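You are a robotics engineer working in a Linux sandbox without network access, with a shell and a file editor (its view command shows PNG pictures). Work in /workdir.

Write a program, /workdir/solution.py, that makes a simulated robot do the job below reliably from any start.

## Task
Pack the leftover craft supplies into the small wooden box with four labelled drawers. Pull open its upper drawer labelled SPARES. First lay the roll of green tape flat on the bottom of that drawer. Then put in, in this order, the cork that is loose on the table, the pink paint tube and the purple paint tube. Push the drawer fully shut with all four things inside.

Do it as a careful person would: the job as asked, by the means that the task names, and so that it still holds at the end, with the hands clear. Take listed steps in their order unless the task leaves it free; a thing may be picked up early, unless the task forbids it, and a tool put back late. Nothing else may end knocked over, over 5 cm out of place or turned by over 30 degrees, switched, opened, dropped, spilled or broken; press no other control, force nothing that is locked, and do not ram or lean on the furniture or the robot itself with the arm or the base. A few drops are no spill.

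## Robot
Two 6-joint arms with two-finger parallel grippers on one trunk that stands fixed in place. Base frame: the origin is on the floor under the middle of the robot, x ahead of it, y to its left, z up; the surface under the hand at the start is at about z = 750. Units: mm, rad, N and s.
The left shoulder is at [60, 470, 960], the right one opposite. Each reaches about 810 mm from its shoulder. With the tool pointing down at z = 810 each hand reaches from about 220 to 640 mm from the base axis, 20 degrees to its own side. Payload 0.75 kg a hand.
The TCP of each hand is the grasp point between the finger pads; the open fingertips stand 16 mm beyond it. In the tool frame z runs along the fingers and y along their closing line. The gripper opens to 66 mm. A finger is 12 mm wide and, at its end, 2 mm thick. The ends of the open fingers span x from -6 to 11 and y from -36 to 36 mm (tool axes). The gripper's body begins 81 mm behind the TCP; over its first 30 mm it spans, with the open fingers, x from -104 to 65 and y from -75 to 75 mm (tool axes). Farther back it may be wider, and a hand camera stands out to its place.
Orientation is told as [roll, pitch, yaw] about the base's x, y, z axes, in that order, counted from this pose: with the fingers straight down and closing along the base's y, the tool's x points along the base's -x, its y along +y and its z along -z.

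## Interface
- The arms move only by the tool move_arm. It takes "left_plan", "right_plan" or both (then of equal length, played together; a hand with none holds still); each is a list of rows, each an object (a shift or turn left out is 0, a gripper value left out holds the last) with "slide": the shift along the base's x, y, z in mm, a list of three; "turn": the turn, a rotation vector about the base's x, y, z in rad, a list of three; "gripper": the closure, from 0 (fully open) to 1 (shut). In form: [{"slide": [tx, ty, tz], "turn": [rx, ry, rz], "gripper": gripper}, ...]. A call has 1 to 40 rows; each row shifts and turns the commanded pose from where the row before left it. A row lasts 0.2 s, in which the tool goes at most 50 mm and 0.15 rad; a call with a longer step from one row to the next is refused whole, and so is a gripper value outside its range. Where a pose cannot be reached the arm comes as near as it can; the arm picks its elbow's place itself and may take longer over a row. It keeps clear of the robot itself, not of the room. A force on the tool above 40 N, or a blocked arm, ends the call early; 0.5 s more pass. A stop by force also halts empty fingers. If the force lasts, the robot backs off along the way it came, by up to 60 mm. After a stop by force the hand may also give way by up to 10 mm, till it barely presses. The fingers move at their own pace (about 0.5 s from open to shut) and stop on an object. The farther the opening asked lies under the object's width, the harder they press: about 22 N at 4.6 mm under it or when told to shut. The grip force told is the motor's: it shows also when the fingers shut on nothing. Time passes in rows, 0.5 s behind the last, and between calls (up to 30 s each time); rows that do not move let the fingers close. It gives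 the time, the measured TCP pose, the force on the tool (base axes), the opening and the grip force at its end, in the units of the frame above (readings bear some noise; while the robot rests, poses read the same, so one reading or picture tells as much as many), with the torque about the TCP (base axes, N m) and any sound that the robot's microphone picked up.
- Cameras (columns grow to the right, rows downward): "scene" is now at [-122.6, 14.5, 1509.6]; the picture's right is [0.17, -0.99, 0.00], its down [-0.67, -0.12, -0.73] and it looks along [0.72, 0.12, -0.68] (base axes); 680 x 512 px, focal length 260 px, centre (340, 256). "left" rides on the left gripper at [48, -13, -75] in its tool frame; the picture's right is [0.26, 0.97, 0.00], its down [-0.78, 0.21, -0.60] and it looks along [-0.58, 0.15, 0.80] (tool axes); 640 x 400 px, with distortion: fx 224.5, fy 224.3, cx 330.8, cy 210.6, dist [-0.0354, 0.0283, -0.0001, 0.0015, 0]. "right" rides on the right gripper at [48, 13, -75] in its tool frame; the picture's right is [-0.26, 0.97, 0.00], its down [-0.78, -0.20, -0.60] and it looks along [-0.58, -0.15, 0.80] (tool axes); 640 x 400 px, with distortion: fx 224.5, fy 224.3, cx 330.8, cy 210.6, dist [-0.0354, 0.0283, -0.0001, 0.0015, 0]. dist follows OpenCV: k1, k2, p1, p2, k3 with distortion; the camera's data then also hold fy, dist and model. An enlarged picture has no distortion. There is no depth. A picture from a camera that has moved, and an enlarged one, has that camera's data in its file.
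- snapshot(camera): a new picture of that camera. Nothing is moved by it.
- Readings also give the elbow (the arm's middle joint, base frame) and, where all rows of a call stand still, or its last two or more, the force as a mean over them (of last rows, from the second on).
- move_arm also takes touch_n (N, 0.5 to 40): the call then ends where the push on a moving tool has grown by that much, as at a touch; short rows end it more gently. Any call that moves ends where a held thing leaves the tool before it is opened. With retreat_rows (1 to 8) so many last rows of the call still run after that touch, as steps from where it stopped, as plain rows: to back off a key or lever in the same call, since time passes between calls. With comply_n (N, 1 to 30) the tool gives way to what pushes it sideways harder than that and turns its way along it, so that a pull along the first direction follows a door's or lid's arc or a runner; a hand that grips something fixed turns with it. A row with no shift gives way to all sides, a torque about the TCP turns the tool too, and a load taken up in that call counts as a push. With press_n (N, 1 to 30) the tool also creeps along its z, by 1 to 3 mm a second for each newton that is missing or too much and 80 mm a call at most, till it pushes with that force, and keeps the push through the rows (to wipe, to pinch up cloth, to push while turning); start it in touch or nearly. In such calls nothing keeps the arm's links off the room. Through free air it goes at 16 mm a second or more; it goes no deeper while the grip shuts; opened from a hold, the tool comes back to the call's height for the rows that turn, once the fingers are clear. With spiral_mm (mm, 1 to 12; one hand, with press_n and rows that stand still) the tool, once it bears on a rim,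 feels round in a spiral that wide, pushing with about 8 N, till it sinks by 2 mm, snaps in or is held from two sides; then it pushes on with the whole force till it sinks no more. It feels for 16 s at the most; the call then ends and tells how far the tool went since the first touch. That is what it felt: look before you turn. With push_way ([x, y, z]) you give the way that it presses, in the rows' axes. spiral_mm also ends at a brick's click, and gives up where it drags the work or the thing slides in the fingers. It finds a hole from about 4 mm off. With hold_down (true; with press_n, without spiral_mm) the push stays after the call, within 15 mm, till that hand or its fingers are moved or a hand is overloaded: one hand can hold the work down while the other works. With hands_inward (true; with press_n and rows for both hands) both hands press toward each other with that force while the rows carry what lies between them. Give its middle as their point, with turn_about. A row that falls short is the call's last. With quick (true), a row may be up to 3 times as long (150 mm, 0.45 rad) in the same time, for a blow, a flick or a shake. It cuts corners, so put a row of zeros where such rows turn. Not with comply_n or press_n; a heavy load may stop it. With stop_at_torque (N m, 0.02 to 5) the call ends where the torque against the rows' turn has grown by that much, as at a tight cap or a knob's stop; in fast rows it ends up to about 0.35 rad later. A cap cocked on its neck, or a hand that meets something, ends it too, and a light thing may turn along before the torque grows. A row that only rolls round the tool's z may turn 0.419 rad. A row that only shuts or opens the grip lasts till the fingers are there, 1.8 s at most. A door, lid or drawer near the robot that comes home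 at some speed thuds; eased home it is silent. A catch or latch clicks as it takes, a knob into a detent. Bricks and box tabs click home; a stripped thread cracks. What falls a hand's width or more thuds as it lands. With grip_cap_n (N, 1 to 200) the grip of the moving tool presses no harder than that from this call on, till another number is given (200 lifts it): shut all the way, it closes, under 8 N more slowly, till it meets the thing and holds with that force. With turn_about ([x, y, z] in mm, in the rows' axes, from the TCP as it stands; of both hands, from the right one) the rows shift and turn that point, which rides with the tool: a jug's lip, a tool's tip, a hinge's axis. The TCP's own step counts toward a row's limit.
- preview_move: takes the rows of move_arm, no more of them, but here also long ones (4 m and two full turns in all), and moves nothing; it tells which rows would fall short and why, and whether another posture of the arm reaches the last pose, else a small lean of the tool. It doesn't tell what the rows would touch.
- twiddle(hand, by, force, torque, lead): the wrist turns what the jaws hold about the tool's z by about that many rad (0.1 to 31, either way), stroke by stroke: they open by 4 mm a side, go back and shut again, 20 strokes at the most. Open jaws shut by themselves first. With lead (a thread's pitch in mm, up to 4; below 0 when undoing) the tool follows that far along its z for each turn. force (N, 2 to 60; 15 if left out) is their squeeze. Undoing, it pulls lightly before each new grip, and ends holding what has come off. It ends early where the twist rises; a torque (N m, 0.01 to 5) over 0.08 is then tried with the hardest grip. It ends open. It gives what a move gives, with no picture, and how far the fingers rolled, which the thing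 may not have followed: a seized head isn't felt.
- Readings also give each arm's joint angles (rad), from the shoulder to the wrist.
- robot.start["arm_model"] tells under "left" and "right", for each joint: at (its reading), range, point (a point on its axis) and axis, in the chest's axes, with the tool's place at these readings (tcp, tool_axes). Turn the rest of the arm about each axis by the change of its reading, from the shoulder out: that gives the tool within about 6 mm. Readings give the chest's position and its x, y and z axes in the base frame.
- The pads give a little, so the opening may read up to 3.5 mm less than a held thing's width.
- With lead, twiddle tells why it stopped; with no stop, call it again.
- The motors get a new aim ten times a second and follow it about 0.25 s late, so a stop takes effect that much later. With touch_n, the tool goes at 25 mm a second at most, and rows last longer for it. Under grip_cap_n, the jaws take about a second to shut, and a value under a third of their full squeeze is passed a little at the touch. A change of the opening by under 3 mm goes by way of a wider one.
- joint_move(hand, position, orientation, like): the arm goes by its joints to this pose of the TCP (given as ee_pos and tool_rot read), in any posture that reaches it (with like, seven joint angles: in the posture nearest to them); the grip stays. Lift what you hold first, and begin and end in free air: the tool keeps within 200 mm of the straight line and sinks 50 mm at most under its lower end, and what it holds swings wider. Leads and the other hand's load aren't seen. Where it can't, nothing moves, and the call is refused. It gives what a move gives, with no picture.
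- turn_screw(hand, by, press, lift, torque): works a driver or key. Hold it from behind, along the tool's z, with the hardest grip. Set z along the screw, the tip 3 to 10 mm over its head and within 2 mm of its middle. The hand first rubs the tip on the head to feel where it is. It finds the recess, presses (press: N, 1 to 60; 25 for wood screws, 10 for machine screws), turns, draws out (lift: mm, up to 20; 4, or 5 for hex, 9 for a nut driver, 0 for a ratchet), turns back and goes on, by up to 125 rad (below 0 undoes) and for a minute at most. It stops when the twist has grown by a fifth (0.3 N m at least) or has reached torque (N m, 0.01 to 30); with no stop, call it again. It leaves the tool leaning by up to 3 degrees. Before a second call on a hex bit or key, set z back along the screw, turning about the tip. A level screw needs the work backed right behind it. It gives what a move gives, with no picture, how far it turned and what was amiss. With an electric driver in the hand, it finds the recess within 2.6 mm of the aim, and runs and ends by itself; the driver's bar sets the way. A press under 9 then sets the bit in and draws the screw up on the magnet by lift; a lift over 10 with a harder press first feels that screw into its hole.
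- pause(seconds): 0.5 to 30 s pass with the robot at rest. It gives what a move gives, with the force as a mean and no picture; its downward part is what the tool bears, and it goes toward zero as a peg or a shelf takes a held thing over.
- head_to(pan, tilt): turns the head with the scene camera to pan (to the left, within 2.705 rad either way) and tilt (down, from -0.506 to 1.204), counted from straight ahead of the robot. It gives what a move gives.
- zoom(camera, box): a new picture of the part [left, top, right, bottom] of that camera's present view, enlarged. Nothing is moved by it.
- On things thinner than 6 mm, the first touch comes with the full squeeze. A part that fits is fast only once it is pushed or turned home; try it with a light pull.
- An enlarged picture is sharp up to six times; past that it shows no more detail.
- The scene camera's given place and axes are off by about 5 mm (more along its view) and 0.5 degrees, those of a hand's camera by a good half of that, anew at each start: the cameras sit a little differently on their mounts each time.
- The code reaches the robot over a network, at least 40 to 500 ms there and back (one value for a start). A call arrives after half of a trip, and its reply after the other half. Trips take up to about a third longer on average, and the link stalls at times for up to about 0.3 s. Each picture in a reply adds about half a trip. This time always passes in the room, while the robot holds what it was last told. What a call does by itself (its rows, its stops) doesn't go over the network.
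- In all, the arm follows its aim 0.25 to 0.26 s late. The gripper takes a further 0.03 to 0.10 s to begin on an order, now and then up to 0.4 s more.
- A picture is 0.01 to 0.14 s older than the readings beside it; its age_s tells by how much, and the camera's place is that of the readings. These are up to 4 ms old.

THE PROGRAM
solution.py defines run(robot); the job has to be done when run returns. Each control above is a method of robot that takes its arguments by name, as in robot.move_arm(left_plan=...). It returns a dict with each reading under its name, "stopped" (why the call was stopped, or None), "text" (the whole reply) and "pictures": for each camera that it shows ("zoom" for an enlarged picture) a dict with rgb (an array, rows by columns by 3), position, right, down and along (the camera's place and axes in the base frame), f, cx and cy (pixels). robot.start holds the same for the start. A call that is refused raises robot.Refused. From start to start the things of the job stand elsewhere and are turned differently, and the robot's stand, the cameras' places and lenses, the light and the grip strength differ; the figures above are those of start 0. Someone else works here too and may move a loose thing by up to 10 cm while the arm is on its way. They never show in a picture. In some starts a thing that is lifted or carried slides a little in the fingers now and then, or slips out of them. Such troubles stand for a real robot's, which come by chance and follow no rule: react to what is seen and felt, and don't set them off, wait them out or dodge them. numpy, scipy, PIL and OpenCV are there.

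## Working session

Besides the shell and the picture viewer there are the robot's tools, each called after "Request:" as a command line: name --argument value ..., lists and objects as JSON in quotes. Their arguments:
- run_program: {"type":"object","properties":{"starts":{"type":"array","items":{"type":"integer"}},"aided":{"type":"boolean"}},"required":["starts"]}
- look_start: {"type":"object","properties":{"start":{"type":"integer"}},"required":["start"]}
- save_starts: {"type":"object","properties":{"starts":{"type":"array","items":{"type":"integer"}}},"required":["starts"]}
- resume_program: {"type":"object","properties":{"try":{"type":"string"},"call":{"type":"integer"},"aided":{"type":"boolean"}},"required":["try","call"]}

Start 0 reads:
time_s: 0.0
left_ee_pos: [312.4, 167.4, 1096.1]
left_tool_rot: [0.009, 0.007, -0.002]
left_force: [0.1, -0.8, 0.3]
left_moment: [0.0, 0.02, -0.04]
left_gripper_width: 66.2
left_gripper_force: 0.2
left_joint angles: [0.876, 0.138, 0.0, 1.278, 0.0, 1.738, 0.873]
left_elbow: [123.6, 391.7, 1247.2]
right_ee_pos: [263.7, -120.9, 1096.4]
right_tool_rot: [-0.007, 0.003, 0.0]
right_force: [-0.3, -0.4, -0.1]
right_moment: [-0.05, 0.01, -0.04]
right_gripper_width: 65.9
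right_gripper_force: 0.1
right_joint angles: [1.044, 0.173, 0.0, 1.229, 0.0, 1.749, 1.042]
right_elbow: [115.2, -375.9, 1244.4]
chest position: [0.1, 0.0, 960.0]
chest axes: [[1.0, -0.0002, 0.0], [0.0002, 1.0, 0.0], [0.0, 0.0, 1.0]]
head pan, tilt: [0.171, 0.749]
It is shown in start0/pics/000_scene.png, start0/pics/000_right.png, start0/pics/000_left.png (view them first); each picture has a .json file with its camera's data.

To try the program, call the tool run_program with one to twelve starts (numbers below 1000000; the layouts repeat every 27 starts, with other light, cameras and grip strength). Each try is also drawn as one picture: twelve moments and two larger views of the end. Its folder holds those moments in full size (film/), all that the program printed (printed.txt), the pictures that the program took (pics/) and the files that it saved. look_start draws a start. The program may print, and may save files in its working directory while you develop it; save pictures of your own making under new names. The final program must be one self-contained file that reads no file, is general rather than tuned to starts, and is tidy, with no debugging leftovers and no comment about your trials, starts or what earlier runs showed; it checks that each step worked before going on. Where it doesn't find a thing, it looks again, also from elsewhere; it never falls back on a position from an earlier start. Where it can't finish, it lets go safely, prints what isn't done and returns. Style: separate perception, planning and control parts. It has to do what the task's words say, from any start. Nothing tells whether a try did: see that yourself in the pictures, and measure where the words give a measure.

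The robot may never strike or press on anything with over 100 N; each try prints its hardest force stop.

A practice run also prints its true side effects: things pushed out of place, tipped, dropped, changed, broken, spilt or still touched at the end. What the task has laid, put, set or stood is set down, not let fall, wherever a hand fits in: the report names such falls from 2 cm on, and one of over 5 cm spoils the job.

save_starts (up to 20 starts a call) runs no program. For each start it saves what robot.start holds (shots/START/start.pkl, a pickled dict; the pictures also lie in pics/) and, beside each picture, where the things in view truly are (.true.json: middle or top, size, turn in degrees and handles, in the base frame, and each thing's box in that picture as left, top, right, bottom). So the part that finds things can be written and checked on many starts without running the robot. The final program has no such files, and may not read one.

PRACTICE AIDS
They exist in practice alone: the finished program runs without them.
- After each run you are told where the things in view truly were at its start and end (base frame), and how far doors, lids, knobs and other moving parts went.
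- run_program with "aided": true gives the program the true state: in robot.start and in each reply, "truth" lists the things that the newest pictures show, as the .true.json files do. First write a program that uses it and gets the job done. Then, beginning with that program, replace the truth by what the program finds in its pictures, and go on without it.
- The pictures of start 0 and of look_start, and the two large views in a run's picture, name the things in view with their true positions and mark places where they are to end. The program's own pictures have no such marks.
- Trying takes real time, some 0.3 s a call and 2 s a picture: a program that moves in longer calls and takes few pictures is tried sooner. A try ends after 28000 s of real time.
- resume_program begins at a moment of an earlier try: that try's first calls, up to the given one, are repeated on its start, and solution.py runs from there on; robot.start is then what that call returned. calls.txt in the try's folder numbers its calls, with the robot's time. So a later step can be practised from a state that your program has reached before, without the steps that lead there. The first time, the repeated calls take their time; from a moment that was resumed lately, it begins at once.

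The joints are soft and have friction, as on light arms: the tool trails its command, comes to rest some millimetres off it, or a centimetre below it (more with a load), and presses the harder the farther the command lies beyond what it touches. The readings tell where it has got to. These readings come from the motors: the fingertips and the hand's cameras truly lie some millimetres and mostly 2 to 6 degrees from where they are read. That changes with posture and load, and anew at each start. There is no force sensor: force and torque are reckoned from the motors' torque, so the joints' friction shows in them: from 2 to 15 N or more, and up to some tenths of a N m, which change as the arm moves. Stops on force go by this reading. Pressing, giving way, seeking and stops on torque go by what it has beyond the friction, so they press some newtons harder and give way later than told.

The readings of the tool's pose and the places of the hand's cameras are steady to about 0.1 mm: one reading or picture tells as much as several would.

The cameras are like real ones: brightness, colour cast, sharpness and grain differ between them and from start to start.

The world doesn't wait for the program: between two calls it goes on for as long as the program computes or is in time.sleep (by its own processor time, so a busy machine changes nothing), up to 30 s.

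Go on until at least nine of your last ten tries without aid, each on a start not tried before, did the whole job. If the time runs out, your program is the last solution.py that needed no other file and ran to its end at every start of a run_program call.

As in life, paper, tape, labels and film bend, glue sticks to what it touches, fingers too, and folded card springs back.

```bash
cd /workdir; ls -laR . | head -50; nproc; free -g; python3 -V; pip list 2>/dev/null | head -50
```

```text
.:
total 16
drwxr-xr-x  4 agent agent 4096 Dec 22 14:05 .
drwxr-xr-x 22 root  root  4096 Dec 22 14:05 ..
drwxr-xr-x  2 agent agent 4096 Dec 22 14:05 pics
drwxr-xr-x  3 agent agent 4096 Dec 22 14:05 start0

./pics:
total 8
drwxr-xr-x 2 agent agent 4096 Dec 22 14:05 .
drwxr-xr-x 4 agent agent 4096 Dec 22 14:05 ..

./start0:
total 12
drwxr-xr-x 3 agent agent 4096 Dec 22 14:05 .
drwxr-xr-x 4 agent agent 4096 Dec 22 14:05 ..
drwxr-xr-x 2 agent agent 4096 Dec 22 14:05 pics

./start0/pics:
total 1080
drwxr-xr-x 2 agent agent   4096 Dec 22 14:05 .
drwxr-xr-x 3 agent agent   4096 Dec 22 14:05 ..
-rw-r--r-- 1 agent agent    275 Jan  1  1970 000_left.json
-rw-r--r-- 1 agent agent 318710 Jan  1  1970 000_left.png
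-rw-r--r-- 1 agent agent    277 Jan  1  1970 000_right.json
-rw-r--r-- 1 agent agent 322187 Jan  1  1970 000_right.png
-rw-r--r-- 1 agent agent    196 Jan  1  1970 000_scene.json
-rw-r--r-- 1 agent agent 439468 Jan  1  1970 000_scene.png
2
               total        used        free      shared  buff/cache   available
Mem:               3           0           3           0           0           3
Swap:              0           0           0
Python 3.13.15
```

View /workdir/start0/pics/000_scene.png

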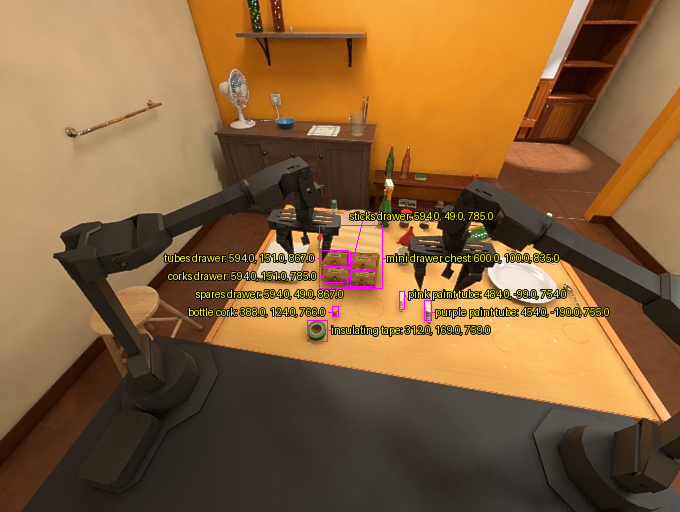

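View /workdir/start0/pics/000_right.png

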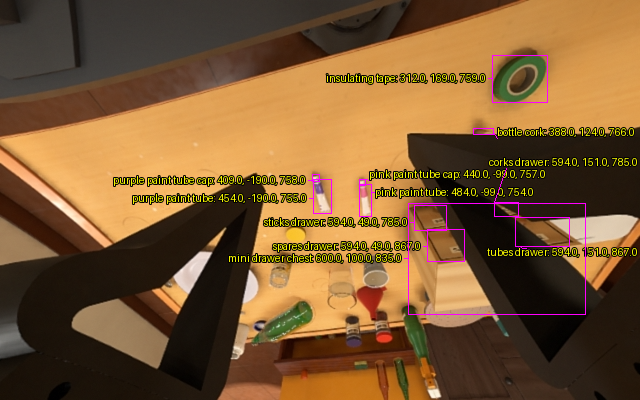

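View /workdir/start0/pics/000_left.png

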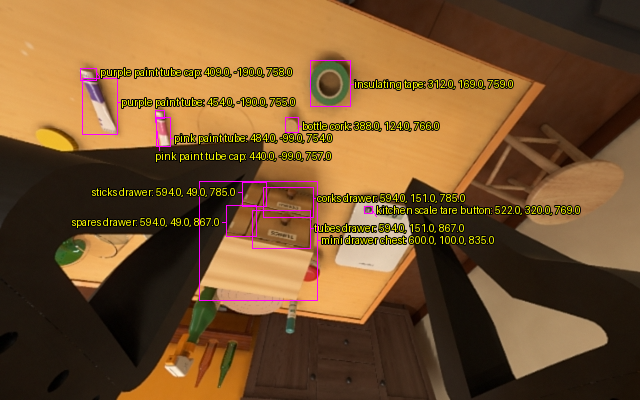

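Request:
save_starts --starts '[0,1,2,3,4,5,6,7,8,9,10,11,12,13]'

```text
shots/0: start.pkl, pics/000_scene.true.json, pics/000_right.true.json, pics/000_left.true.json
shots/1: start.pkl, pics/000_scene.true.json, pics/000_right.true.json, pics/000_left.true.json
shots/2: start.pkl, pics/000_scene.true.json, pics/000_right.true.json, pics/000_left.true.json
shots/3: start.pkl, pics/000_scene.true.json, pics/000_right.true.json, pics/000_left.true.json
shots/4: start.pkl, pics/000_scene.true.json, pics/000_right.true.json, pics/000_left.true.json
shots/5: start.pkl, pics/000_scene.true.json, pics/000_right.true.json, pics/000_left.true.json
shots/6: start.pkl, pics/000_scene.true.json, pics/000_right.true.json, pics/000_left.true.json
shots/7: start.pkl, pics/000_scene.true.json, pics/000_right.true.json, pics/000_left.true.json
shots/8: start.pkl, pics/000_scene.true.json, pics/000_right.true.json, pics/000_left.true.json
shots/9: start.pkl, pics/000_scene.true.json, pics/000_right.true.json, pics/000_left.true.json
shots/10: start.pkl, pics/000_scene.true.json, pics/000_right.true.json, pics/000_left.true.json
shots/11: start.pkl, pics/000_scene.true.json, pics/000_right.true.json, pics/000_left.true.json
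shots/12: start.pkl, pics/000_scene.true.json, pics/000_right.true.json, pics/000_left.true.json
shots/13: start.pkl, pics/000_scene.true.json, pics/000_right.true.json, pics/000_left.true.json
```

```bash
cd /workdir; cat start0/pics/*.json; python3 -c "
import numpy, scipy, cv2, PIL; print(numpy.__version__, scipy.__version__, cv2.__version__, PIL.__version__)"; python3 -c "import matplotlib"; which gcc g++
```

```text
{"position": [264.7, 152.7, 1170.9], "right": [-0.2542, 0.9671, 0.0098], "down": [0.7803, 0.1991, 0.5929], "along": [0.5714, 0.1583, -0.8052], "f": 224.5, "cx": 330.8, "cy": 210.6, "fy": 224.3, "dist": [-0.0354, 0.0283, -0.0001, 0.0015, 0], "model": "radial", "age_s": 0.047}{"position": [216.6, -107.5, 1171.2], "right": [0.2561, 0.9667, -0.0082], "down": [0.7773, -0.2009, 0.5962], "along": [0.5746, -0.159, -0.8028], "f": 224.5, "cx": 330.8, "cy": 210.6, "fy": 224.3, "dist": [-0.0354, 0.0283, -0.0001, 0.0015, 0], "model": "radial", "age_s": 0.039}{"position": [-122.6, 14.5, 1509.6], "right": [0.1696, -0.9855, 0.0], "down": [-0.6707, -0.1154, -0.7327], "along": [0.7221, 0.1242, -0.6805], "f": 259.7, "cx": 340.0, "cy": 256.0, "age_s": 0.019}2.3.5 1.16.1 4.12.0 12.3.0Traceback (most recent call last):
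  File "<string>", line 1, in <module>
    import matplotlib
ModuleNotFoundError: No module named 'matplotlib'
which: no gcc in (/usr/local/sbin:/usr/local/bin:/usr/sbin:/usr/bin:/sbin:/bin)
which: no g++ in (/usr/local/sbin:/usr/local/bin:/usr/sbin:/usr/bin:/sbin:/bin)
```

```bash
cd /workdir; cat shots/0/pics/000_scene.true.json; echo; python3 -c "
import pickle
s=pickle.load(open('shots/0/start.pkl','rb'))
for k,v in s.items():
    if k=='pictures':
        for c,p in v.items(): print(c,{a:(b.shape if a=='rgb' else b) for a,b in p.items()})
    else: print(k,repr(v))
"
```

```text
{"time_s": 0.0, "things": [{"name": "spares drawer", "centre": [594.0, 49.0, 867.0], "handles": [[514.0, 49.0, 866.0]], "moves": "slides", "axis": [-1.0, 0.0, 0.0], "now": 0.0, "shut_open": [0.0, 95.0], "box": [350, 253, 377, 271]}, {"name": "insulating tape", "centre": [312.0, 169.0, 759.0], "size": [62.0, 62.0, 19.0], "yaw": 24.0, "tilt": 0, "foot_top_z": [750.0, 769.0], "box": [307, 320, 327, 341]}, {"name": "bottle cork", "centre": [388.0, 124.0, 766.0], "size": [22.0, 22.0, 32.0], "yaw": -141.0, "tilt": 0, "foot_top_z": [750.0, 782.0], "box": [332, 306, 338, 316]}, {"name": "pink paint tube", "centre": [484.0, -99.0, 754.0], "size": [19.0, 13.0, 93.0], "yaw": -90.0, "tilt": 86, "foot_top_z": [744.0, 764.0], "box": [399, 291, 404, 309]}, {"name": "purple paint tube", "centre": [454.0, -190.0, 755.0], "size": [22.0, 15.0, 94.0], "yaw": -90.0, "tilt": 87, "foot_top_z": [745.0, 765.0], "box": [424, 300, 431, 320]}, {"name": "tubes drawer", "centre": [594.0, 151.0, 867.0], "handles": [[514.0, 151.0, 866.0]], "moves": "slides", "axis": [-1.0, 0.0, 0.0], "now": 0.0, "shut_open": [0.0, 95.0], "box": [321, 250, 348, 267]}, {"name": "purple paint tube cap", "centre": [409.0, -190.0, 758.0], "size":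 [13.0, 12.0, 10.0], "yaw": -90.0, "tilt": 87, "foot_top_z": [751.0, 764.0]}, {"name": "pink paint tube cap", "centre": [440.0, -99.0, 757.0], "size": [11.0, 11.0, 10.0], "yaw": -90.0, "tilt": 86, "foot_top_z": [751.0, 763.0]}, {"name": "mini drawer chest", "centre": [600.0, 100.0, 835.0], "size": [210.0, 140.0, 170.0], "yaw": -90.0, "tilt": 0, "foot_top_z": [750.0, 920.0], "box": [319, 225, 382, 288]}, {"name": "kitchen scale tare button", "centre": [522.0, 320.0, 769.0], "handles": [[522.0, 320.0, 771.0]], "moves": "slides", "axis": [0.0, 0.0, -1.0], "now": -0.0, "shut_open": [0.0, 2.0]}, {"name": "corks drawer", "centre": [594.0, 151.0, 785.0], "handles": [[514.0, 151.0, 785.0]], "moves": "slides", "axis": [-1.0, 0.0, 0.0], "now": 0.0, "shut_open": [0.0, 95.0], "box": [323, 266, 347, 282]}, {"name": "sticks drawer", "centre": [594.0, 49.0, 785.0], "handles": [[514.0, 49.0, 785.0]], "moves": "slides", "axis": [-1.0, 0.0, 0.0], "now": 0.0, "shut_open": [0.0, 95.0], "box": [350, 270, 375, 286]}]}
stopped None
text 'time_s: 0.0\nleft_ee_pos: [312.4, 167.4, 1096.1]\nleft_tool_rot: [0.009, 0.007, -0.002]\nleft_force: [0.1, -0.8, 0.3]\nleft_moment: [0.0, 0.02, -0.04]\nleft_gripper_width: 66.2\nleft_gripper_force: 0.2\nleft_joint angles: [0.876, 0.138, 0.0, 1.278, 0.0, 1.738, 0.873]\nleft_elbow: [123.6, 391.7, 1247.2]\nright_ee_pos: [263.7, -120.9, 1096.4]\nright_tool_rot: [-0.007, 0.003, 0.0]\nright_force: [-0.3, -0.4, -0.1]\nright_moment: [-0.05, 0.01, -0.04]\nright_gripper_width: 65.9\nright_gripper_force: 0.1\nright_joint angles: [1.044, 0.173, 0.0, 1.229, 0.0, 1.749, 1.042]\nright_elbow: [115.2, -375.9, 1244.4]\nchest position: [0.1, 0.0, 960.0]\nchest axes: [[1.0, -0.0002, 0.0], [0.0002, 1.0, 0.0], [0.0, 0.0, 1.0]]\nhead pan, tilt: [0.171, 0.749]'
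time_s 0.0
left_ee_pos [312.4, 167.4, 1096.1]
left_tool_rot [0.009, 0.007, -0.002]
left_force [0.1, -0.8, 0.3]
left_moment [0.0, 0.02, -0.04]
left_gripper_width 66.2
left_gripper_force 0.2
left_joint angles [0.876, 0.138, 0.0, 1.278, 0.0, 1.738, 0.873]
left_elbow [123.6, 391.7, 1247.2]
right_ee_pos [263.7, -120.9, 1096.4]
right_tool_rot [-0.007, 0.003, 0.0]
right_force [-0.3, -0.4, -0.1]
right_moment [-0.05, 0.01, -0.04]
right_gripper_width 65.9
right_gripper_force 0.1
right_joint angles [1.044, 0.173, 0.0, 1.229, 0.0, 1.749, 1.042]
right_elbow [115.2, -375.9, 1244.4]
chest position [0.1, 0.0, 960.0]
chest axes [[1.0, -0.0002, 0.0], [0.0002, 1.0, 0.0], [0.0, 0.0, 1.0]]
head pan, tilt [0.171, 0.749]
scene {'position': array([-122.6,   14.5, 1509.6]), 'right': array([ 0.1696, -0.9855,  0.    ]), 'down': array([-0.6707, -0.1154, -0.7327]), 'along': array([ 0.7221,  0.1242, -0.6805]), 'f': 259.7, 'cx': 340.0, 'cy': 256.0, 'age_s': 0.019, 'rgb': (512, 680, 3)}
right {'position': array([ 216.6, -107.5, 1171.2]), 'right': array([ 0.2561,  0.9667, -0.0082]), 'down': array([ 0.7773, -0.2009,  0.5962]), 'along': array([ 0.5746, -0.159 , -0.8028]), 'f': 224.5, 'cx': 330.8, 'cy': 210.6, 'fy': 224.3, 'dist': array([-0.0354,  0.0283, -0.0001,  0.0015,  0.    ]), 'model': 'radial', 'age_s': 0.039, 'rgb': (400, 640, 3)}
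left {'position': array([ 264.7,  152.7, 1170.9]), 'right': array([-0.2542,  0.9671,  0.0098]), 'down': array([0.7803, 0.1991, 0.5929]), 'along': array([ 0.5714,  0.1583, -0.8052]), 'f': 224.5, 'cx': 330.8, 'cy': 210.6, 'fy': 224.3, 'dist': array([-0.0354,  0.0283, -0.0001,  0.0015,  0.    ]), 'model': 'radial', 'age_s': 0.047, 'rgb': (400, 640, 3)}
arm_model {'left': {'at': [0.87528, 0.13718, 0.0, 1.27793, 0.0007, 1.73817, 0.87336], 'range': [[-3.05433, 3.05433], [-1.81514, 1.22173], [0.0, 0.0], [0.03491, 3.10669], [-3.05433, 3.05433], [-1.8326, 2.19911], [-3.05433, 3.05433]], 'point': [[60.0, 470.0, -48.0], [60.0, 470.0, 0.0], [60.0, 470.0, 0.0], [124.1, 393.2, 289.0], [250.7, 241.5, 320.1], [314.0, 165.7, 335.6], [313.1, 166.6, 230.9]], 'axis': [[0.0, 0.0, -1.0], [0.7678, 0.6407, 0.0], [0.0, 0.0, 0.0], [0.7678, 0.6407, 0.0], [-0.633, 0.7585, -0.1552], [0.7678, 0.6407, -0.0006], [0.0079, -0.0085, 0.9999]], 'slides': [False, False, False, False, False, False, False], 'tcp': [312.5, 167.4, 135.9], 'tool_axes': [[-1.0, 0.0014, 0.0071], [0.0014, 1.0, 0.0085], [-0.0071, 0.0085, -0.9999]]}, 'right': {'at': [1.04301, 0.17279, 0.0, 1.22801, -0.00035, 1.74934, 1.04196], 'range': [[-3.05433, 3.05433], [-1.81514, 1.22173], [0.0, 0.0], [0.03491, 3.10669], [-3.05433, 3.05433], [-1.8326, 2.19911], [-3.05433, 3.05433]], 'point': [[60.0, -470.0, -48.1], [60.0, -470.0, 0.0], [60.0, -470.0, 0.0], [115.5, -374.8, 285.3], [214.8, -204.5, 319.1], [264.4, -119.3, 336.1], [264.0, -120.1, 231.3]], 'axis': [[0.0, 0.0, 1.0], [-0.8639, 0.5036, 0.0], [0.0, 0.0, 0.0], [-0.8639, 0.5036, 0.0], [0.4963, 0.8515, 0.1692], [-0.8639, 0.5037, -0.0004], [-0.004, -0.0076, -1.0]], 'slides': [False, False, False, False, False, False, False], 'tcp': [263.7, -120.9, 136.3], 'tool_axes': [[-1.0, -0.0003, 0.0032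], [-0.0003, 1.0, -0.0076], [-0.0032, -0.0076, -1.0]]}}
```

Request:
look_start --start 1

```text
time_s: 0.0
left_ee_pos: [272.4, 100.1, 1095.1]
left_tool_rot: [0.013, 0.007, -0.002]
left_force: [0.3, -0.1, 0.2]
left_moment: [-0.01, -0.04, 0.02]
left_gripper_width: 65.8
left_gripper_force: 0.0
left_joint angles: [1.049, 0.264, 0.0, 1.103, 0.002, 1.789, 1.047]
left_elbow: [129.2, 353.4, 1235.1]
right_ee_pos: [269.3, -107.6, 1126.3]
right_tool_rot: [-0.01, 0.007, 0.002]
right_force: [-0.3, 0.6, 0.2]
right_moment: [0.01, -0.01, -0.03]
right_gripper_width: 66.1
right_gripper_force: 0.1
right_joint angles: [1.047, 0.264, 0.0, 0.995, 0.0, 1.895, 1.044]
right_elbow: [128.7, -352.0, 1232.4]
chest position: [0.1, -0.0, 959.8]
chest axes: [[1.0, 0.0, 0.0], [0.0, 1.0, 0.0], [0.0, 0.0, 1.0]]
head pan, tilt: [-0.166, 0.915]
pictures: runs/002_start1/pics/000_scene.png, runs/002_start1/pics/000_right.png, runs/002_start1/pics/000_left.png
```

Request:
save_starts --starts '[14,15,16,17,18,19,20,21,22,23,24,25,26]'

```text
shots/14: start.pkl, pics/000_scene.true.json, pics/000_right.true.json, pics/000_left.true.json
shots/15: start.pkl, pics/000_scene.true.json, pics/000_right.true.json, pics/000_left.true.json
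shots/16: start.pkl, pics/000_scene.true.json, pics/000_right.true.json, pics/000_left.true.json
shots/17: start.pkl, pics/000_scene.true.json, pics/000_right.true.json, pics/000_left.true.json
shots/18: start.pkl, pics/000_scene.true.json, pics/000_right.true.json, pics/000_left.true.json
shots/19: start.pkl, pics/000_scene.true.json, pics/000_right.true.json, pics/000_left.true.json
shots/20: start.pkl, pics/000_scene.true.json, pics/000_right.true.json, pics/000_left.true.json
shots/21: start.pkl, pics/000_scene.true.json, pics/000_right.true.json, pics/000_left.true.json
shots/22: start.pkl, pics/000_scene.true.json, pics/000_right.true.json, pics/000_left.true.json
shots/23: start.pkl, pics/000_scene.true.json, pics/000_right.true.json, pics/000_left.true.json
shots/24: start.pkl, pics/000_scene.true.json, pics/000_right.true.json, pics/000_left.true.json
shots/25: start.pkl, pics/000_scene.true.json, pics/000_right.true.json, pics/000_left.true.json
shots/26: start.pkl, pics/000_scene.true.json, pics/000_right.true.json, pics/000_left.true.json
```

```bash
cd /workdir; cat > /tmp/sum.py <<'E'
import json,pickle,sys
for s in range(27):
    try: st=pickle.load(open(f'shots/{s}/start.pkl','rb'))
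    except: continue
    T={}
    for c in ('scene','left','right'):
        for t in json.load(open(f'shots/{s}/pics/000_{c}.true.json'))['things']: T[t['name']]=t
    print('==',s, 'L',st['left_ee_pos'],'R',st['right_ee_pos'], st['head pan, tilt'], st['chest position'], st['pictures']['scene']['f'], st['pictures']['left']['f'])
    for n,t in T.items():
        if 'cap' in n or 'button' in n: continue
        if 'drawer' in n and 'chest' not in n and 'spares' not in n: continue
        print('   ',n,t['centre'],t.get('size',''),t.get('yaw',''),t.get('tilt',''),t.get('handles',''),t.get('shut_open',''),t.get('axis',''))
E
python3 /tmp/sum.py
```

```text
== 0 L [312.4, 167.4, 1096.1] R [263.7, -120.9, 1096.4] [0.171, 0.749] [0.1, 0.0, 960.0] 259.7 224.5
    spares drawer [594.0, 49.0, 867.0]    [[514.0, 49.0, 866.0]] [0.0, 95.0] [-1.0, 0.0, 0.0]
    insulating tape [312.0, 169.0, 759.0] [62.0, 62.0, 19.0] 24.0 0   
    bottle cork [388.0, 124.0, 766.0] [22.0, 22.0, 32.0] -141.0 0   
    pink paint tube [484.0, -99.0, 754.0] [19.0, 13.0, 93.0] -90.0 86   
    purple paint tube [454.0, -190.0, 755.0] [22.0, 15.0, 94.0] -90.0 87   
    mini drawer chest [600.0, 100.0, 835.0] [210.0, 140.0, 170.0] -90.0 0   
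== 1 L [272.4, 100.1, 1095.1] R [269.3, -107.6, 1126.3] [-0.166, 0.915] [0.1, -0.0, 959.8] 274.3 224.5
    spares drawer [594.0, -1.0, 867.0]    [[514.0, -1.0, 866.0]] [0.0, 95.0] [-1.0, 0.0, 0.0]
    insulating tape [370.0, 315.0, 759.0] [62.0, 62.0, 19.0] 125.0 0   
    bottle cork [429.0, 239.0, 766.0] [22.0, 22.0, 32.0] -152.0 0   
    pink paint tube [484.0, -149.0, 754.0] [19.0, 13.0, 93.0] -90.0 86   
    purple paint tube [454.0, -240.0, 755.0] [22.0, 15.0, 94.0] -90.0 87   
    mini drawer chest [600.0, 50.0, 835.0] [210.0, 140.0, 170.0] -90.0 0   
== 2 L [268.3, 111.3, 1133.1] R [279.1, -79.4, 1094.7] [0.372, 0.929] [-0.0, -0.1, 960.1] 270.8 224.5
    spares drawer [644.0, -1.0, 867.0]    [[564.0, -1.0, 866.0]] [0.0, 95.0] [-1.0, 0.0, 0.0]
    insulating tape [417.0, 363.0, 759.0] [62.0, 62.0, 19.0] 22.0 0   
    bottle cork [496.0, 244.0, 766.0] [22.0, 22.0, 32.0] -123.0 0   
    pink paint tube [534.0, -149.0, 754.0] [19.0, 13.0, 93.0] -90.0 86   
    purple paint tube [504.0, -240.0, 755.0] [22.0, 15.0, 94.0] -90.0 87   
== 3 L [267.1, 113.8, 1095.9] R [269.1, -107.7, 1095.3] [-0.065, 0.831] [0.1, 0.1, 960.0] 352.7 224.5
    spares drawer [644.0, -1.0, 867.0]    [[564.0, -1.0, 866.0]] [0.0, 95.0] [-1.0, 0.0, 0.0]
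    insulating tape [399.0, 324.0, 759.0] [62.0, 62.0, 19.0] -107.0 0   
    bottle cork [480.0, 144.0, 766.0] [22.0, 22.0, 32.0] -5.0 0   
    pink paint tube [534.0, -149.0, 754.0] [19.0, 13.0, 93.0] -90.0 86   
    purple paint tube [503.0, -240.0, 755.0] [22.0, 15.0, 94.0] -90.0 87   
== 4 L [263.5, 122.7, 1095.6] R [270.1, -105.2, 1095.4] [0.276, 0.689] [0.1, -0.1, 960.1] 263.6 224.5
    spares drawer [644.0, 49.0, 867.0]    [[564.0, 49.0, 866.0]] [0.0, 95.0] [-1.0, 0.0, 0.0]
    insulating tape [308.0, 203.0, 759.0] [62.0, 62.0, 19.0] -8.0 0   
    bottle cork [515.0, 139.0, 766.0] [22.0, 22.0, 32.0] -130.0 0   
    pink paint tube [534.0, -99.0, 754.0] [19.0, 13.0, 93.0] -90.0 86   
    purple paint tube [504.0, -190.0, 755.0] [22.0, 15.0, 94.0] -90.0 87   
== 5 L [284.9, 56.2, 1094.8] R [316.0, -160.6, 1095.7] [0.12, 0.63] [-0.0, 0.1, 960.2] 255.4 224.5
    spares drawer [594.0, -51.0, 867.0]    [[514.0, -51.0, 866.0]] [0.0, 95.0] [-1.0, 0.0, 0.0]
    insulating tape [379.0, 108.0, 759.0] [62.0, 62.0, 19.0] -3.0 0   
    bottle cork [438.0, 162.0, 766.0] [22.0, 22.0, 32.0] 61.0 0   
    pink paint tube [484.0, -199.0, 754.0] [19.0, 13.0, 93.0] -90.0 86   
    purple paint tube [454.0, -290.0, 755.0] [22.0, 15.0, 94.0] -90.0 87   
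    mini drawer chest [600.0, 0.0, 835.0] [210.0, 140.0, 170.0] -90.0 0   
== 6 L [259.5, 130.6, 1125.7] R [263.4, -122.1, 1095.0] [0.176, 0.625] [-0.1, -0.0, 960.2] 257.8 224.5
    spares drawer [644.0, -1.0, 867.0]    [[564.0, -1.0, 866.0]] [0.0, 95.0] [-1.0, 0.0, 0.0]
    insulating tape [393.0, 269.0, 759.0] [62.0, 62.0, 19.0] 14.0 0   
    bottle cork [468.0, 160.0, 766.0] [22.0, 22.0, 32.0] 126.0 0   
    pink paint tube [534.0, -149.0, 754.0] [19.0, 13.0, 93.0] -90.0 86   
    purple paint tube [503.0, -240.0, 755.0] [22.0, 15.0, 94.0] -90.0 87   
== 7 L [278.7, 81.8, 1095.0] R [271.7, -101.8, 1095.1] [-0.134, 0.827] [-0.2, -0.2, 960.1] 339.1 224.5
    spares drawer [594.0, -1.0, 867.0]    [[514.0, -1.0, 866.0]] [0.0, 95.0] [-1.0, 0.0, 0.0]
    insulating tape [316.0, 78.0, 759.0] [62.0, 62.0, 19.0] 93.0 0   
    bottle cork [435.0, 253.0, 766.0] [22.0, 22.0, 32.0] -12.0 0   
    pink paint tube [484.0, -149.0, 754.0] [19.0, 13.0, 93.0] -90.0 86   
    purple paint tube [453.0, -240.0, 755.0] [22.0, 15.0, 94.0] -90.0 87   
    mini drawer chest [600.0, 50.0, 835.0] [210.0, 140.0, 170.0] -90.0 0   
== 8 L [272.6, 101.0, 1095.8] R [270.1, -105.9, 1095.9] [-0.019, 0.716] [-0.2, 0.0, 960.0] 287.9 224.5
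    spares drawer [544.0, -1.0, 867.0]    [[464.0, -1.0, 866.0]] [0.0, 95.0] [-1.0, 0.0, 0.0]
    insulating tape [326.0, 160.0, 759.0] [62.0, 62.0, 19.0] 12.0 0   
    bottle cork [414.0, 161.0, 766.0] [22.0, 22.0, 32.0] 160.0 0   
    pink paint tube [434.0, -149.0, 754.0] [19.0, 13.0, 93.0] -90.0 86   
    purple paint tube [403.0, -240.0, 755.0] [22.0, 15.0, 94.0] -90.0 87   
    mini drawer chest [550.0, 50.0, 835.0] [210.0, 140.0, 170.0] -90.0 0   
== 9 L [268.1, 112.9, 1096.3] R [316.5, -159.5, 1096.3] [0.148, 0.923] [-0.1, 0.1, 960.0] 335.0 224.5
    spares drawer [594.0, -51.0, 867.0]    [[514.0, -51.0, 866.0]] [0.0, 95.0] [-1.0, 0.0, 0.0]
    insulating tape [262.0, 180.0, 759.0] [62.0, 62.0, 19.0] 89.0 0   
    bottle cork [457.0, 219.0, 766.0] [22.0, 22.0, 32.0] -84.0 0   
    pink paint tube [484.0, -199.0, 754.0] [19.0, 13.0, 93.0] -90.0 86   
    purple paint tube [454.0, -290.0, 755.0] [22.0, 15.0, 94.0] -90.0 87   
    mini drawer chest [600.0, 0.0, 835.0] [210.0, 140.0, 170.0] -90.0 0   
== 10 L [263.3, 122.3, 1096.1] R [314.1, -165.1, 1095.9] [0.284, 0.656] [0.1, -0.1, 959.9] 266.7 224.5
    spares drawer [644.0, -1.0, 867.0]    [[564.0, -1.0, 866.0]] [0.0, 95.0] [-1.0, 0.0, 0.0]
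    insulating tape [338.0, 231.0, 759.0] [62.0, 62.0, 19.0] -48.0 0   
    bottle cork [495.0, 52.0, 766.0] [22.0, 22.0, 32.0] 125.0 0   
    pink paint tube [534.0, -149.0, 754.0] [19.0, 13.0, 93.0] -90.0 86   
    purple paint tube [504.0, -240.0, 755.0] [22.0, 15.0, 94.0] -90.0 87   
== 11 L [268.3, 111.2, 1095.4] R [269.0, -110.0, 1095.5] [0.199, 0.78] [0.0, -0.1, 960.0] 291.5 224.5
    spares drawer [594.0, -1.0, 867.0]    [[514.0, -1.0, 866.0]] [0.0, 95.0] [-1.0, 0.0, 0.0]
    insulating tape [385.0, 118.0, 759.0] [62.0, 62.0, 19.0] -84.0 0   
    bottle cork [350.0, 190.0, 766.0] [22.0, 22.0, 32.0] -65.0 0   
    pink paint tube [484.0, -149.0, 754.0] [19.0, 13.0, 93.0] -90.0 86   
    purple paint tube [453.0, -240.0, 755.0] [22.0, 15.0, 94.0] -90.0 87   
    mini drawer chest [600.0, 50.0, 835.0] [210.0, 140.0, 170.0] -90.0 0   
== 12 L [270.2, 105.9, 1095.7] R [310.5, -170.7, 1121.4] [-0.098, 0.876] [0.1, 0.1, 959.9] 304.2 224.5
    spares drawer [594.0, -51.0, 867.0]    [[514.0, -51.0, 866.0]] [0.0, 95.0] [-1.0, 0.0, 0.0]
    insulating tape [346.0, 140.0, 759.0] [62.0, 62.0, 19.0] 162.0 0   Traceback (most recent call last):
  File "/tmp/sum.py", line 12, in <module>
    print('   ',n,t['centre'],t.get('size',''),t.get('yaw',''),t.get('tilt',''),t.get('handles',''),t.get('shut_open',''),t.get('axis',''))
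                  ~^^^^^^^^^^
KeyError: 'centre'
```

```bash
cd /workdir; sed -i "s/t\['centre'\]/t.get('centre',('TOP',t.get('top')))/" /tmp/sum.py; python3 /tmp/sum.py | sed -n '/== 12/,$p'
```

```text
== 12 L [270.2, 105.9, 1095.7] R [310.5, -170.7, 1121.4] [-0.098, 0.876] [0.1, 0.1, 959.9] 304.2 224.5
    spares drawer [594.0, -51.0, 867.0]    [[514.0, -51.0, 866.0]] [0.0, 95.0] [-1.0, 0.0, 0.0]
    insulating tape [346.0, 140.0, 759.0] [62.0, 62.0, 19.0] 162.0 0   
    mini spares ('TOP', [595.0, -51.0, 844.0]) [78.0, 118.0] -90.0    
    bottle cork [361.0, 238.0, 766.0] [22.0, 22.0, 32.0] -3.0 0   
    pink paint tube [484.0, -199.0, 754.0] [19.0, 13.0, 93.0] -90.0 86   
    purple paint tube [453.0, -290.0, 755.0] [22.0, 15.0, 94.0] -90.0 87   
    mini drawer chest [600.0, 0.0, 835.0] [210.0, 140.0, 170.0] -90.0 0   
== 13 L [307.5, 176.5, 1096.6] R [262.7, -122.8, 1096.2] [0.129, 0.888] [-0.1, -0.0, 960.0] 286.6 224.5
    spares drawer [594.0, -1.0, 867.0]    [[514.0, -1.0, 866.0]] [0.0, 95.0] [-1.0, 0.0, 0.0]
    insulating tape [275.0, 202.0, 759.0] [62.0, 62.0, 19.0] -91.0 0   
    bottle cork [411.0, 269.0, 766.0] [22.0, 22.0, 32.0] -74.0 0   
    pink paint tube [484.0, -149.0, 754.0] [19.0, 13.0, 93.0] -90.0 86   
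    purple paint tube [453.0, -240.0, 755.0] [22.0, 15.0, 94.0] -90.0 87   
    mini drawer chest [600.0, 50.0, 835.0] [210.0, 140.0, 170.0] -90.0 0   
== 14 L [265.7, 116.4, 1095.0] R [275.6, -90.7, 1095.5] [0.375, 0.801] [-0.0, -0.0, 960.2] 261.8 224.5
    spares drawer [544.0, 49.0, 867.0]    [[464.0, 49.0, 866.0]] [0.0, 95.0] [-1.0, 0.0, 0.0]
    insulating tape [240.0, 302.0, 759.0] [62.0, 62.0, 19.0] 125.0 0   
    bottle cork [387.0, 130.0, 766.0] [22.0, 22.0, 32.0] 62.0 0   
    pink paint tube [434.0, -99.0, 754.0] [19.0, 13.0, 93.0] -90.0 86   
    purple paint tube [404.0, -190.0, 755.0] [22.0, 15.0, 94.0] -90.0 87   
    mini drawer chest [550.0, 100.0, 835.0] [210.0, 140.0, 170.0] -90.0 0   
    yellow sand jar lid [495.0, -275.0, 755.0] [48.0, 47.0, 11.0] -90.0 0   
== 15 L [271.1, 103.8, 1096.0] R [273.8, -97.3, 1130.9] [0.29, 0.908] [0.0, -0.0, 959.9] 282.0 224.5
    spares drawer [594.0, -1.0, 867.0]    [[514.0, -1.0, 866.0]] [0.0, 95.0] [-1.0, 0.0, 0.0]
    insulating tape [288.0, 217.0, 759.0] [62.0, 62.0, 19.0] -61.0 0   
    bottle cork [490.0, 179.0, 766.0] [22.0, 22.0, 32.0] -50.0 0   
    pink paint tube [484.0, -149.0, 754.0] [19.0, 13.0, 93.0] -90.0 86   
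    purple paint tube [454.0, -240.0, 755.0] [22.0, 15.0, 94.0] -90.0 87   
    mini drawer chest [600.0, 50.0, 835.0] [210.0, 140.0, 170.0] -90.0 0   
== 16 L [266.7, 113.5, 1117.8] R [278.3, -80.2, 1095.7] [-0.215, 0.965] [-0.0, 0.2, 959.9] 277.2 224.5
    spares drawer [594.0, -1.0, 867.0]    [[514.0, -1.0, 866.0]] [0.0, 95.0] [-1.0, 0.0, 0.0]
    insulating tape [303.0, 221.0, 759.0] [62.0, 62.0, 19.0] 95.0 0   
    bottle cork [382.0, 310.0, 766.0] [22.0, 22.0, 32.0] 102.0 0   
    pink paint tube [484.0, -149.0, 754.0] [19.0, 13.0, 93.0] -90.0 86   
    purple paint tube [454.0, -240.0, 755.0] [22.0, 15.0, 94.0] -90.0 87   
    mini drawer chest [600.0, 50.0, 835.0] [210.0, 140.0, 170.0] -90.0 0   
== 17 L [274.6, 92.6, 1095.8] R [273.3, -96.8, 1094.8] [-0.103, 0.899] [-0.0, -0.0, 959.9] 298.7 224.5
    spares drawer [594.0, -1.0, 867.0]    [[514.0, -1.0, 866.0]] [0.0, 95.0] [-1.0, 0.0, 0.0]
    insulating tape [262.0, 295.0, 759.0] [62.0, 62.0, 19.0] 166.0 0   
    bottle cork [460.0, 95.0, 766.0] [22.0, 22.0, 32.0] 68.0 0   
    pink paint tube [484.0, -149.0, 754.0] [19.0, 13.0, 93.0] -90.0 86   
    purple paint tube [453.0, -240.0, 755.0] [22.0, 15.0, 94.0] -90.0 87   
    mini drawer chest [600.0, 50.0, 835.0] [210.0, 140.0, 170.0] -90.0 0   
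== 18 L [314.4, 164.7, 1096.0] R [259.9, -129.4, 1095.9] [-0.131, 0.723] [-0.0, -0.0, 960.1] 309.7 224.5
    spares drawer [594.0, -1.0, 867.0]    [[514.0, -1.0, 866.0]] [0.0, 95.0] [-1.0, 0.0, 0.0]
    insulating tape [414.0, 205.0, 759.0] [62.0, 62.0, 19.0] 99.0 0   
    bottle cork [319.0, 160.0, 766.0] [22.0, 22.0, 32.0] 73.0 0   
    pink paint tube [484.0, -149.0, 754.0] [19.0, 13.0, 93.0] -90.0 86   
    purple paint tube [453.0, -240.0, 755.0] [22.0, 15.0, 94.0] -90.0 87   
    mini drawer chest [600.0, 50.0, 835.0] [210.0, 140.0, 170.0] -90.0 0   
== 19 L [303.1, 184.0, 1096.0] R [362.6, -673.7, 1081.2] [-0.014, 0.82] [-0.0, 0.1, 960.0] 284.2 224.5
    spares drawer [594.0, 49.0, 867.0]    [[514.0, 49.0, 866.0]] [0.0, 95.0] [-1.0, 0.0, 0.0]
    insulating tape [281.0, 313.0, 759.0] [62.0, 62.0, 19.0] -58.0 0   
    bottle cork [418.0, 349.0, 766.0] [22.0, 22.0, 32.0] 27.0 0   
    pink paint tube [484.0, -99.0, 754.0] [19.0, 13.0, 93.0] -90.0 86   
    purple paint tube [454.0, -190.0, 755.0] [22.0, 15.0, 94.0] -90.0 87   
    teaspoon [590.0, -705.0, 757.0] [140.0, 29.0, 14.0] 4.0 0 [[571.0, -706.0, 757.0]]  
    mini drawer chest [600.0, 100.0, 835.0] [210.0, 140.0, 170.0] -90.0 0   
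== 20 L [271.8, 101.4, 1095.9] R [261.8, -647.7, 1115.0] [-0.007, 0.86] [-0.2, -0.0, 960.0] 343.4 224.5
    spares drawer [594.0, -1.0, 867.0]    [[514.0, -1.0, 866.0]] [0.0, 95.0] [-1.0, 0.0, 0.0]
    insulating tape [256.0, 243.0, 759.0] [62.0, 62.0, 19.0] -171.0 0   
    bottle cork [438.0, 240.0, 766.0] [22.0, 22.0, 32.0] -25.0 0   
    pink paint tube [484.0, -149.0, 754.0] [19.0, 13.0, 93.0] -90.0 86   
    purple paint tube [454.0, -240.0, 755.0] [22.0, 15.0, 94.0] -90.0 87   
    mini drawer chest [600.0, 50.0, 835.0] [210.0, 140.0, 170.0] -90.0 0   
== 21 L [313.2, 166.1, 1095.6] R [275.8, -88.9, 1095.3] [0.173, 0.965] [-0.1, 0.0, 960.0] 322.4 224.5
    spares drawer [594.0, 49.0, 867.0]    [[514.0, 49.0, 866.0]] [0.0, 95.0] [-1.0, 0.0, 0.0]
    insulating tape [319.0, 227.0, 759.0] [62.0, 62.0, 19.0] -70.0 0   
    bottle cork [438.0, 374.0, 766.0] [22.0, 22.0, 32.0] 125.0 0   
    pink paint tube [484.0, -99.0, 754.0] [19.0, 13.0, 93.0] -90.0 86   
    purple paint tube [454.0, -190.0, 755.0] [22.0, 15.0, 94.0] -90.0 87   
    mini drawer chest [600.0, 100.0, 835.0] [210.0, 140.0, 170.0] -90.0 0   
== 22 L [316.6, 159.9, 1095.5] R [277.7, -84.4, 1094.8] [-0.089, 0.787] [-0.0, -0.1, 960.1] 272.0 224.5
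    spares drawer [594.0, -1.0, 867.0]    [[514.0, -1.0, 866.0]] [0.0, 95.0] [-1.0, 0.0, 0.0]
    insulating tape [376.0, 315.0, 759.0] [62.0, 62.0, 19.0] 92.0 0   
    bottle cork [320.0, 121.0, 766.0] [22.0, 22.0, 32.0] 86.0 0   
    pink paint tube [484.0, -149.0, 754.0] [19.0, 13.0, 93.0] -90.0 86   
    purple paint tube [453.0, -240.0, 755.0] [22.0, 15.0, 94.0] -90.0 87   
    mini drawer chest [600.0, 50.0, 835.0] [210.0, 140.0, 170.0] -90.0 0   
== 23 L [264.8, 120.2, 1095.8] R [271.4, -102.4, 1095.5] [0.141, 0.75] [-0.1, 0.1, 960.2] 271.2 224.5
    spares drawer [644.0, 49.0, 867.0]    [[564.0, 49.0, 866.0]] [0.0, 95.0] [-1.0, 0.0, 0.0]
    insulating tape [317.0, 260.0, 759.0] [62.0, 62.0, 19.0] 172.0 0   
    bottle cork [396.0, 234.0, 766.0] [22.0, 22.0, 32.0] 126.0 0   
    pink paint tube [534.0, -99.0, 754.0] [19.0, 13.0, 93.0] -90.0 86   
    purple paint tube [504.0, -190.0, 755.0] [22.0, 15.0, 94.0] -90.0 87   
== 24 L [268.9, 108.3, 1095.2] R [260.1, -128.1, 1096.3] [0.021, 0.932] [0.1, 0.0, 959.9] 340.3 224.5
    spares drawer [594.0, -1.0, 867.0]    [[514.0, -1.0, 866.0]] [0.0, 95.0] [-1.0, 0.0, 0.0]
    insulating tape [359.0, 290.0, 759.0] [62.0, 62.0, 19.0] 39.0 0   
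    bottle cork [466.0, 138.0, 766.0] [22.0, 22.0, 32.0] -8.0 0   
    pink paint tube [484.0, -149.0, 754.0] [19.0, 13.0, 93.0] -90.0 86   
    purple paint tube [453.0, -240.0, 755.0] [22.0, 15.0, 94.0] -90.0 87   
    mini drawer chest [600.0, 50.0, 835.0] [210.0, 140.0, 170.0] -90.0 0   
== 25 L [272.4, 100.0, 1094.9] R [268.1, -111.3, 1119.7] [0.178, 0.965] [0.1, -0.0, 960.0] 271.6 224.5
    spares drawer [594.0, -1.0, 867.0]    [[514.0, -1.0, 866.0]] [0.0, 95.0] [-1.0, 0.0, 0.0]
    insulating tape [374.0, 357.0, 759.0] [62.0, 62.0, 19.0] -171.0 0   
    bottle cork [383.0, 163.0, 766.0] [22.0, 22.0, 32.0] -172.0 0   
    pink paint tube [484.0, -149.0, 754.0] [19.0, 13.0, 93.0] -90.0 86   
    purple paint tube [453.0, -240.0, 755.0] [22.0, 15.0, 94.0] -90.0 87   
    mini drawer chest [600.0, 50.0, 835.0] [210.0, 140.0, 170.0] -90.0 0   
== 26 L [284.3, 57.9, 1095.1] R [312.9, -166.1, 1096.2] [-0.133, 0.866] [-0.1, 0.0, 960.1] 344.3 224.5
    spares drawer [594.0, -51.0, 867.0]    [[514.0, -51.0, 866.0]] [0.0, 95.0] [-1.0, 0.0, 0.0]
    insulating tape [382.0, 179.0, 759.0] [62.0, 62.0, 19.0] -23.0 0   
    bottle cork [482.0, 129.0, 766.0] [22.0, 22.0, 32.0] 38.0 0   
    pink paint tube [484.0, -199.0, 754.0] [19.0, 13.0, 93.0] -90.0 86   
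    purple paint tube [454.0, -290.0, 755.0] [22.0, 15.0, 94.0] -90.0 87   
    mini drawer chest [600.0, 0.0, 835.0] [210.0, 140.0, 170.0] -90.0 0   
```

```bash
cd /workdir; mkdir -p view; cat > /tmp/m.py <<'E'
import pickle,numpy as np,cv2
ims=[]
for s in range(27):
    st=pickle.load(open(f'shots/{s}/start.pkl','rb'))
    im=st['pictures']['scene']['rgb'][:,:,::-1].copy()
    cv2.putText(im,str(s),(10,30),0,1,(0,255,255),2)
    print(s,im.shape)
    ims.append(cv2.resize(im,(680,512)))
for k in range(3):
    cv2.imwrite(f'view/scenes{k}.png',np.vstack([np.hstack(ims[k*9+r*3:k*9+r*3+3]) for r in range(3)]))
E
python3 /tmp/m.py | awk '{print $2,$3}' | sort | uniq -c
```

```text
     27 (512, 680,
```

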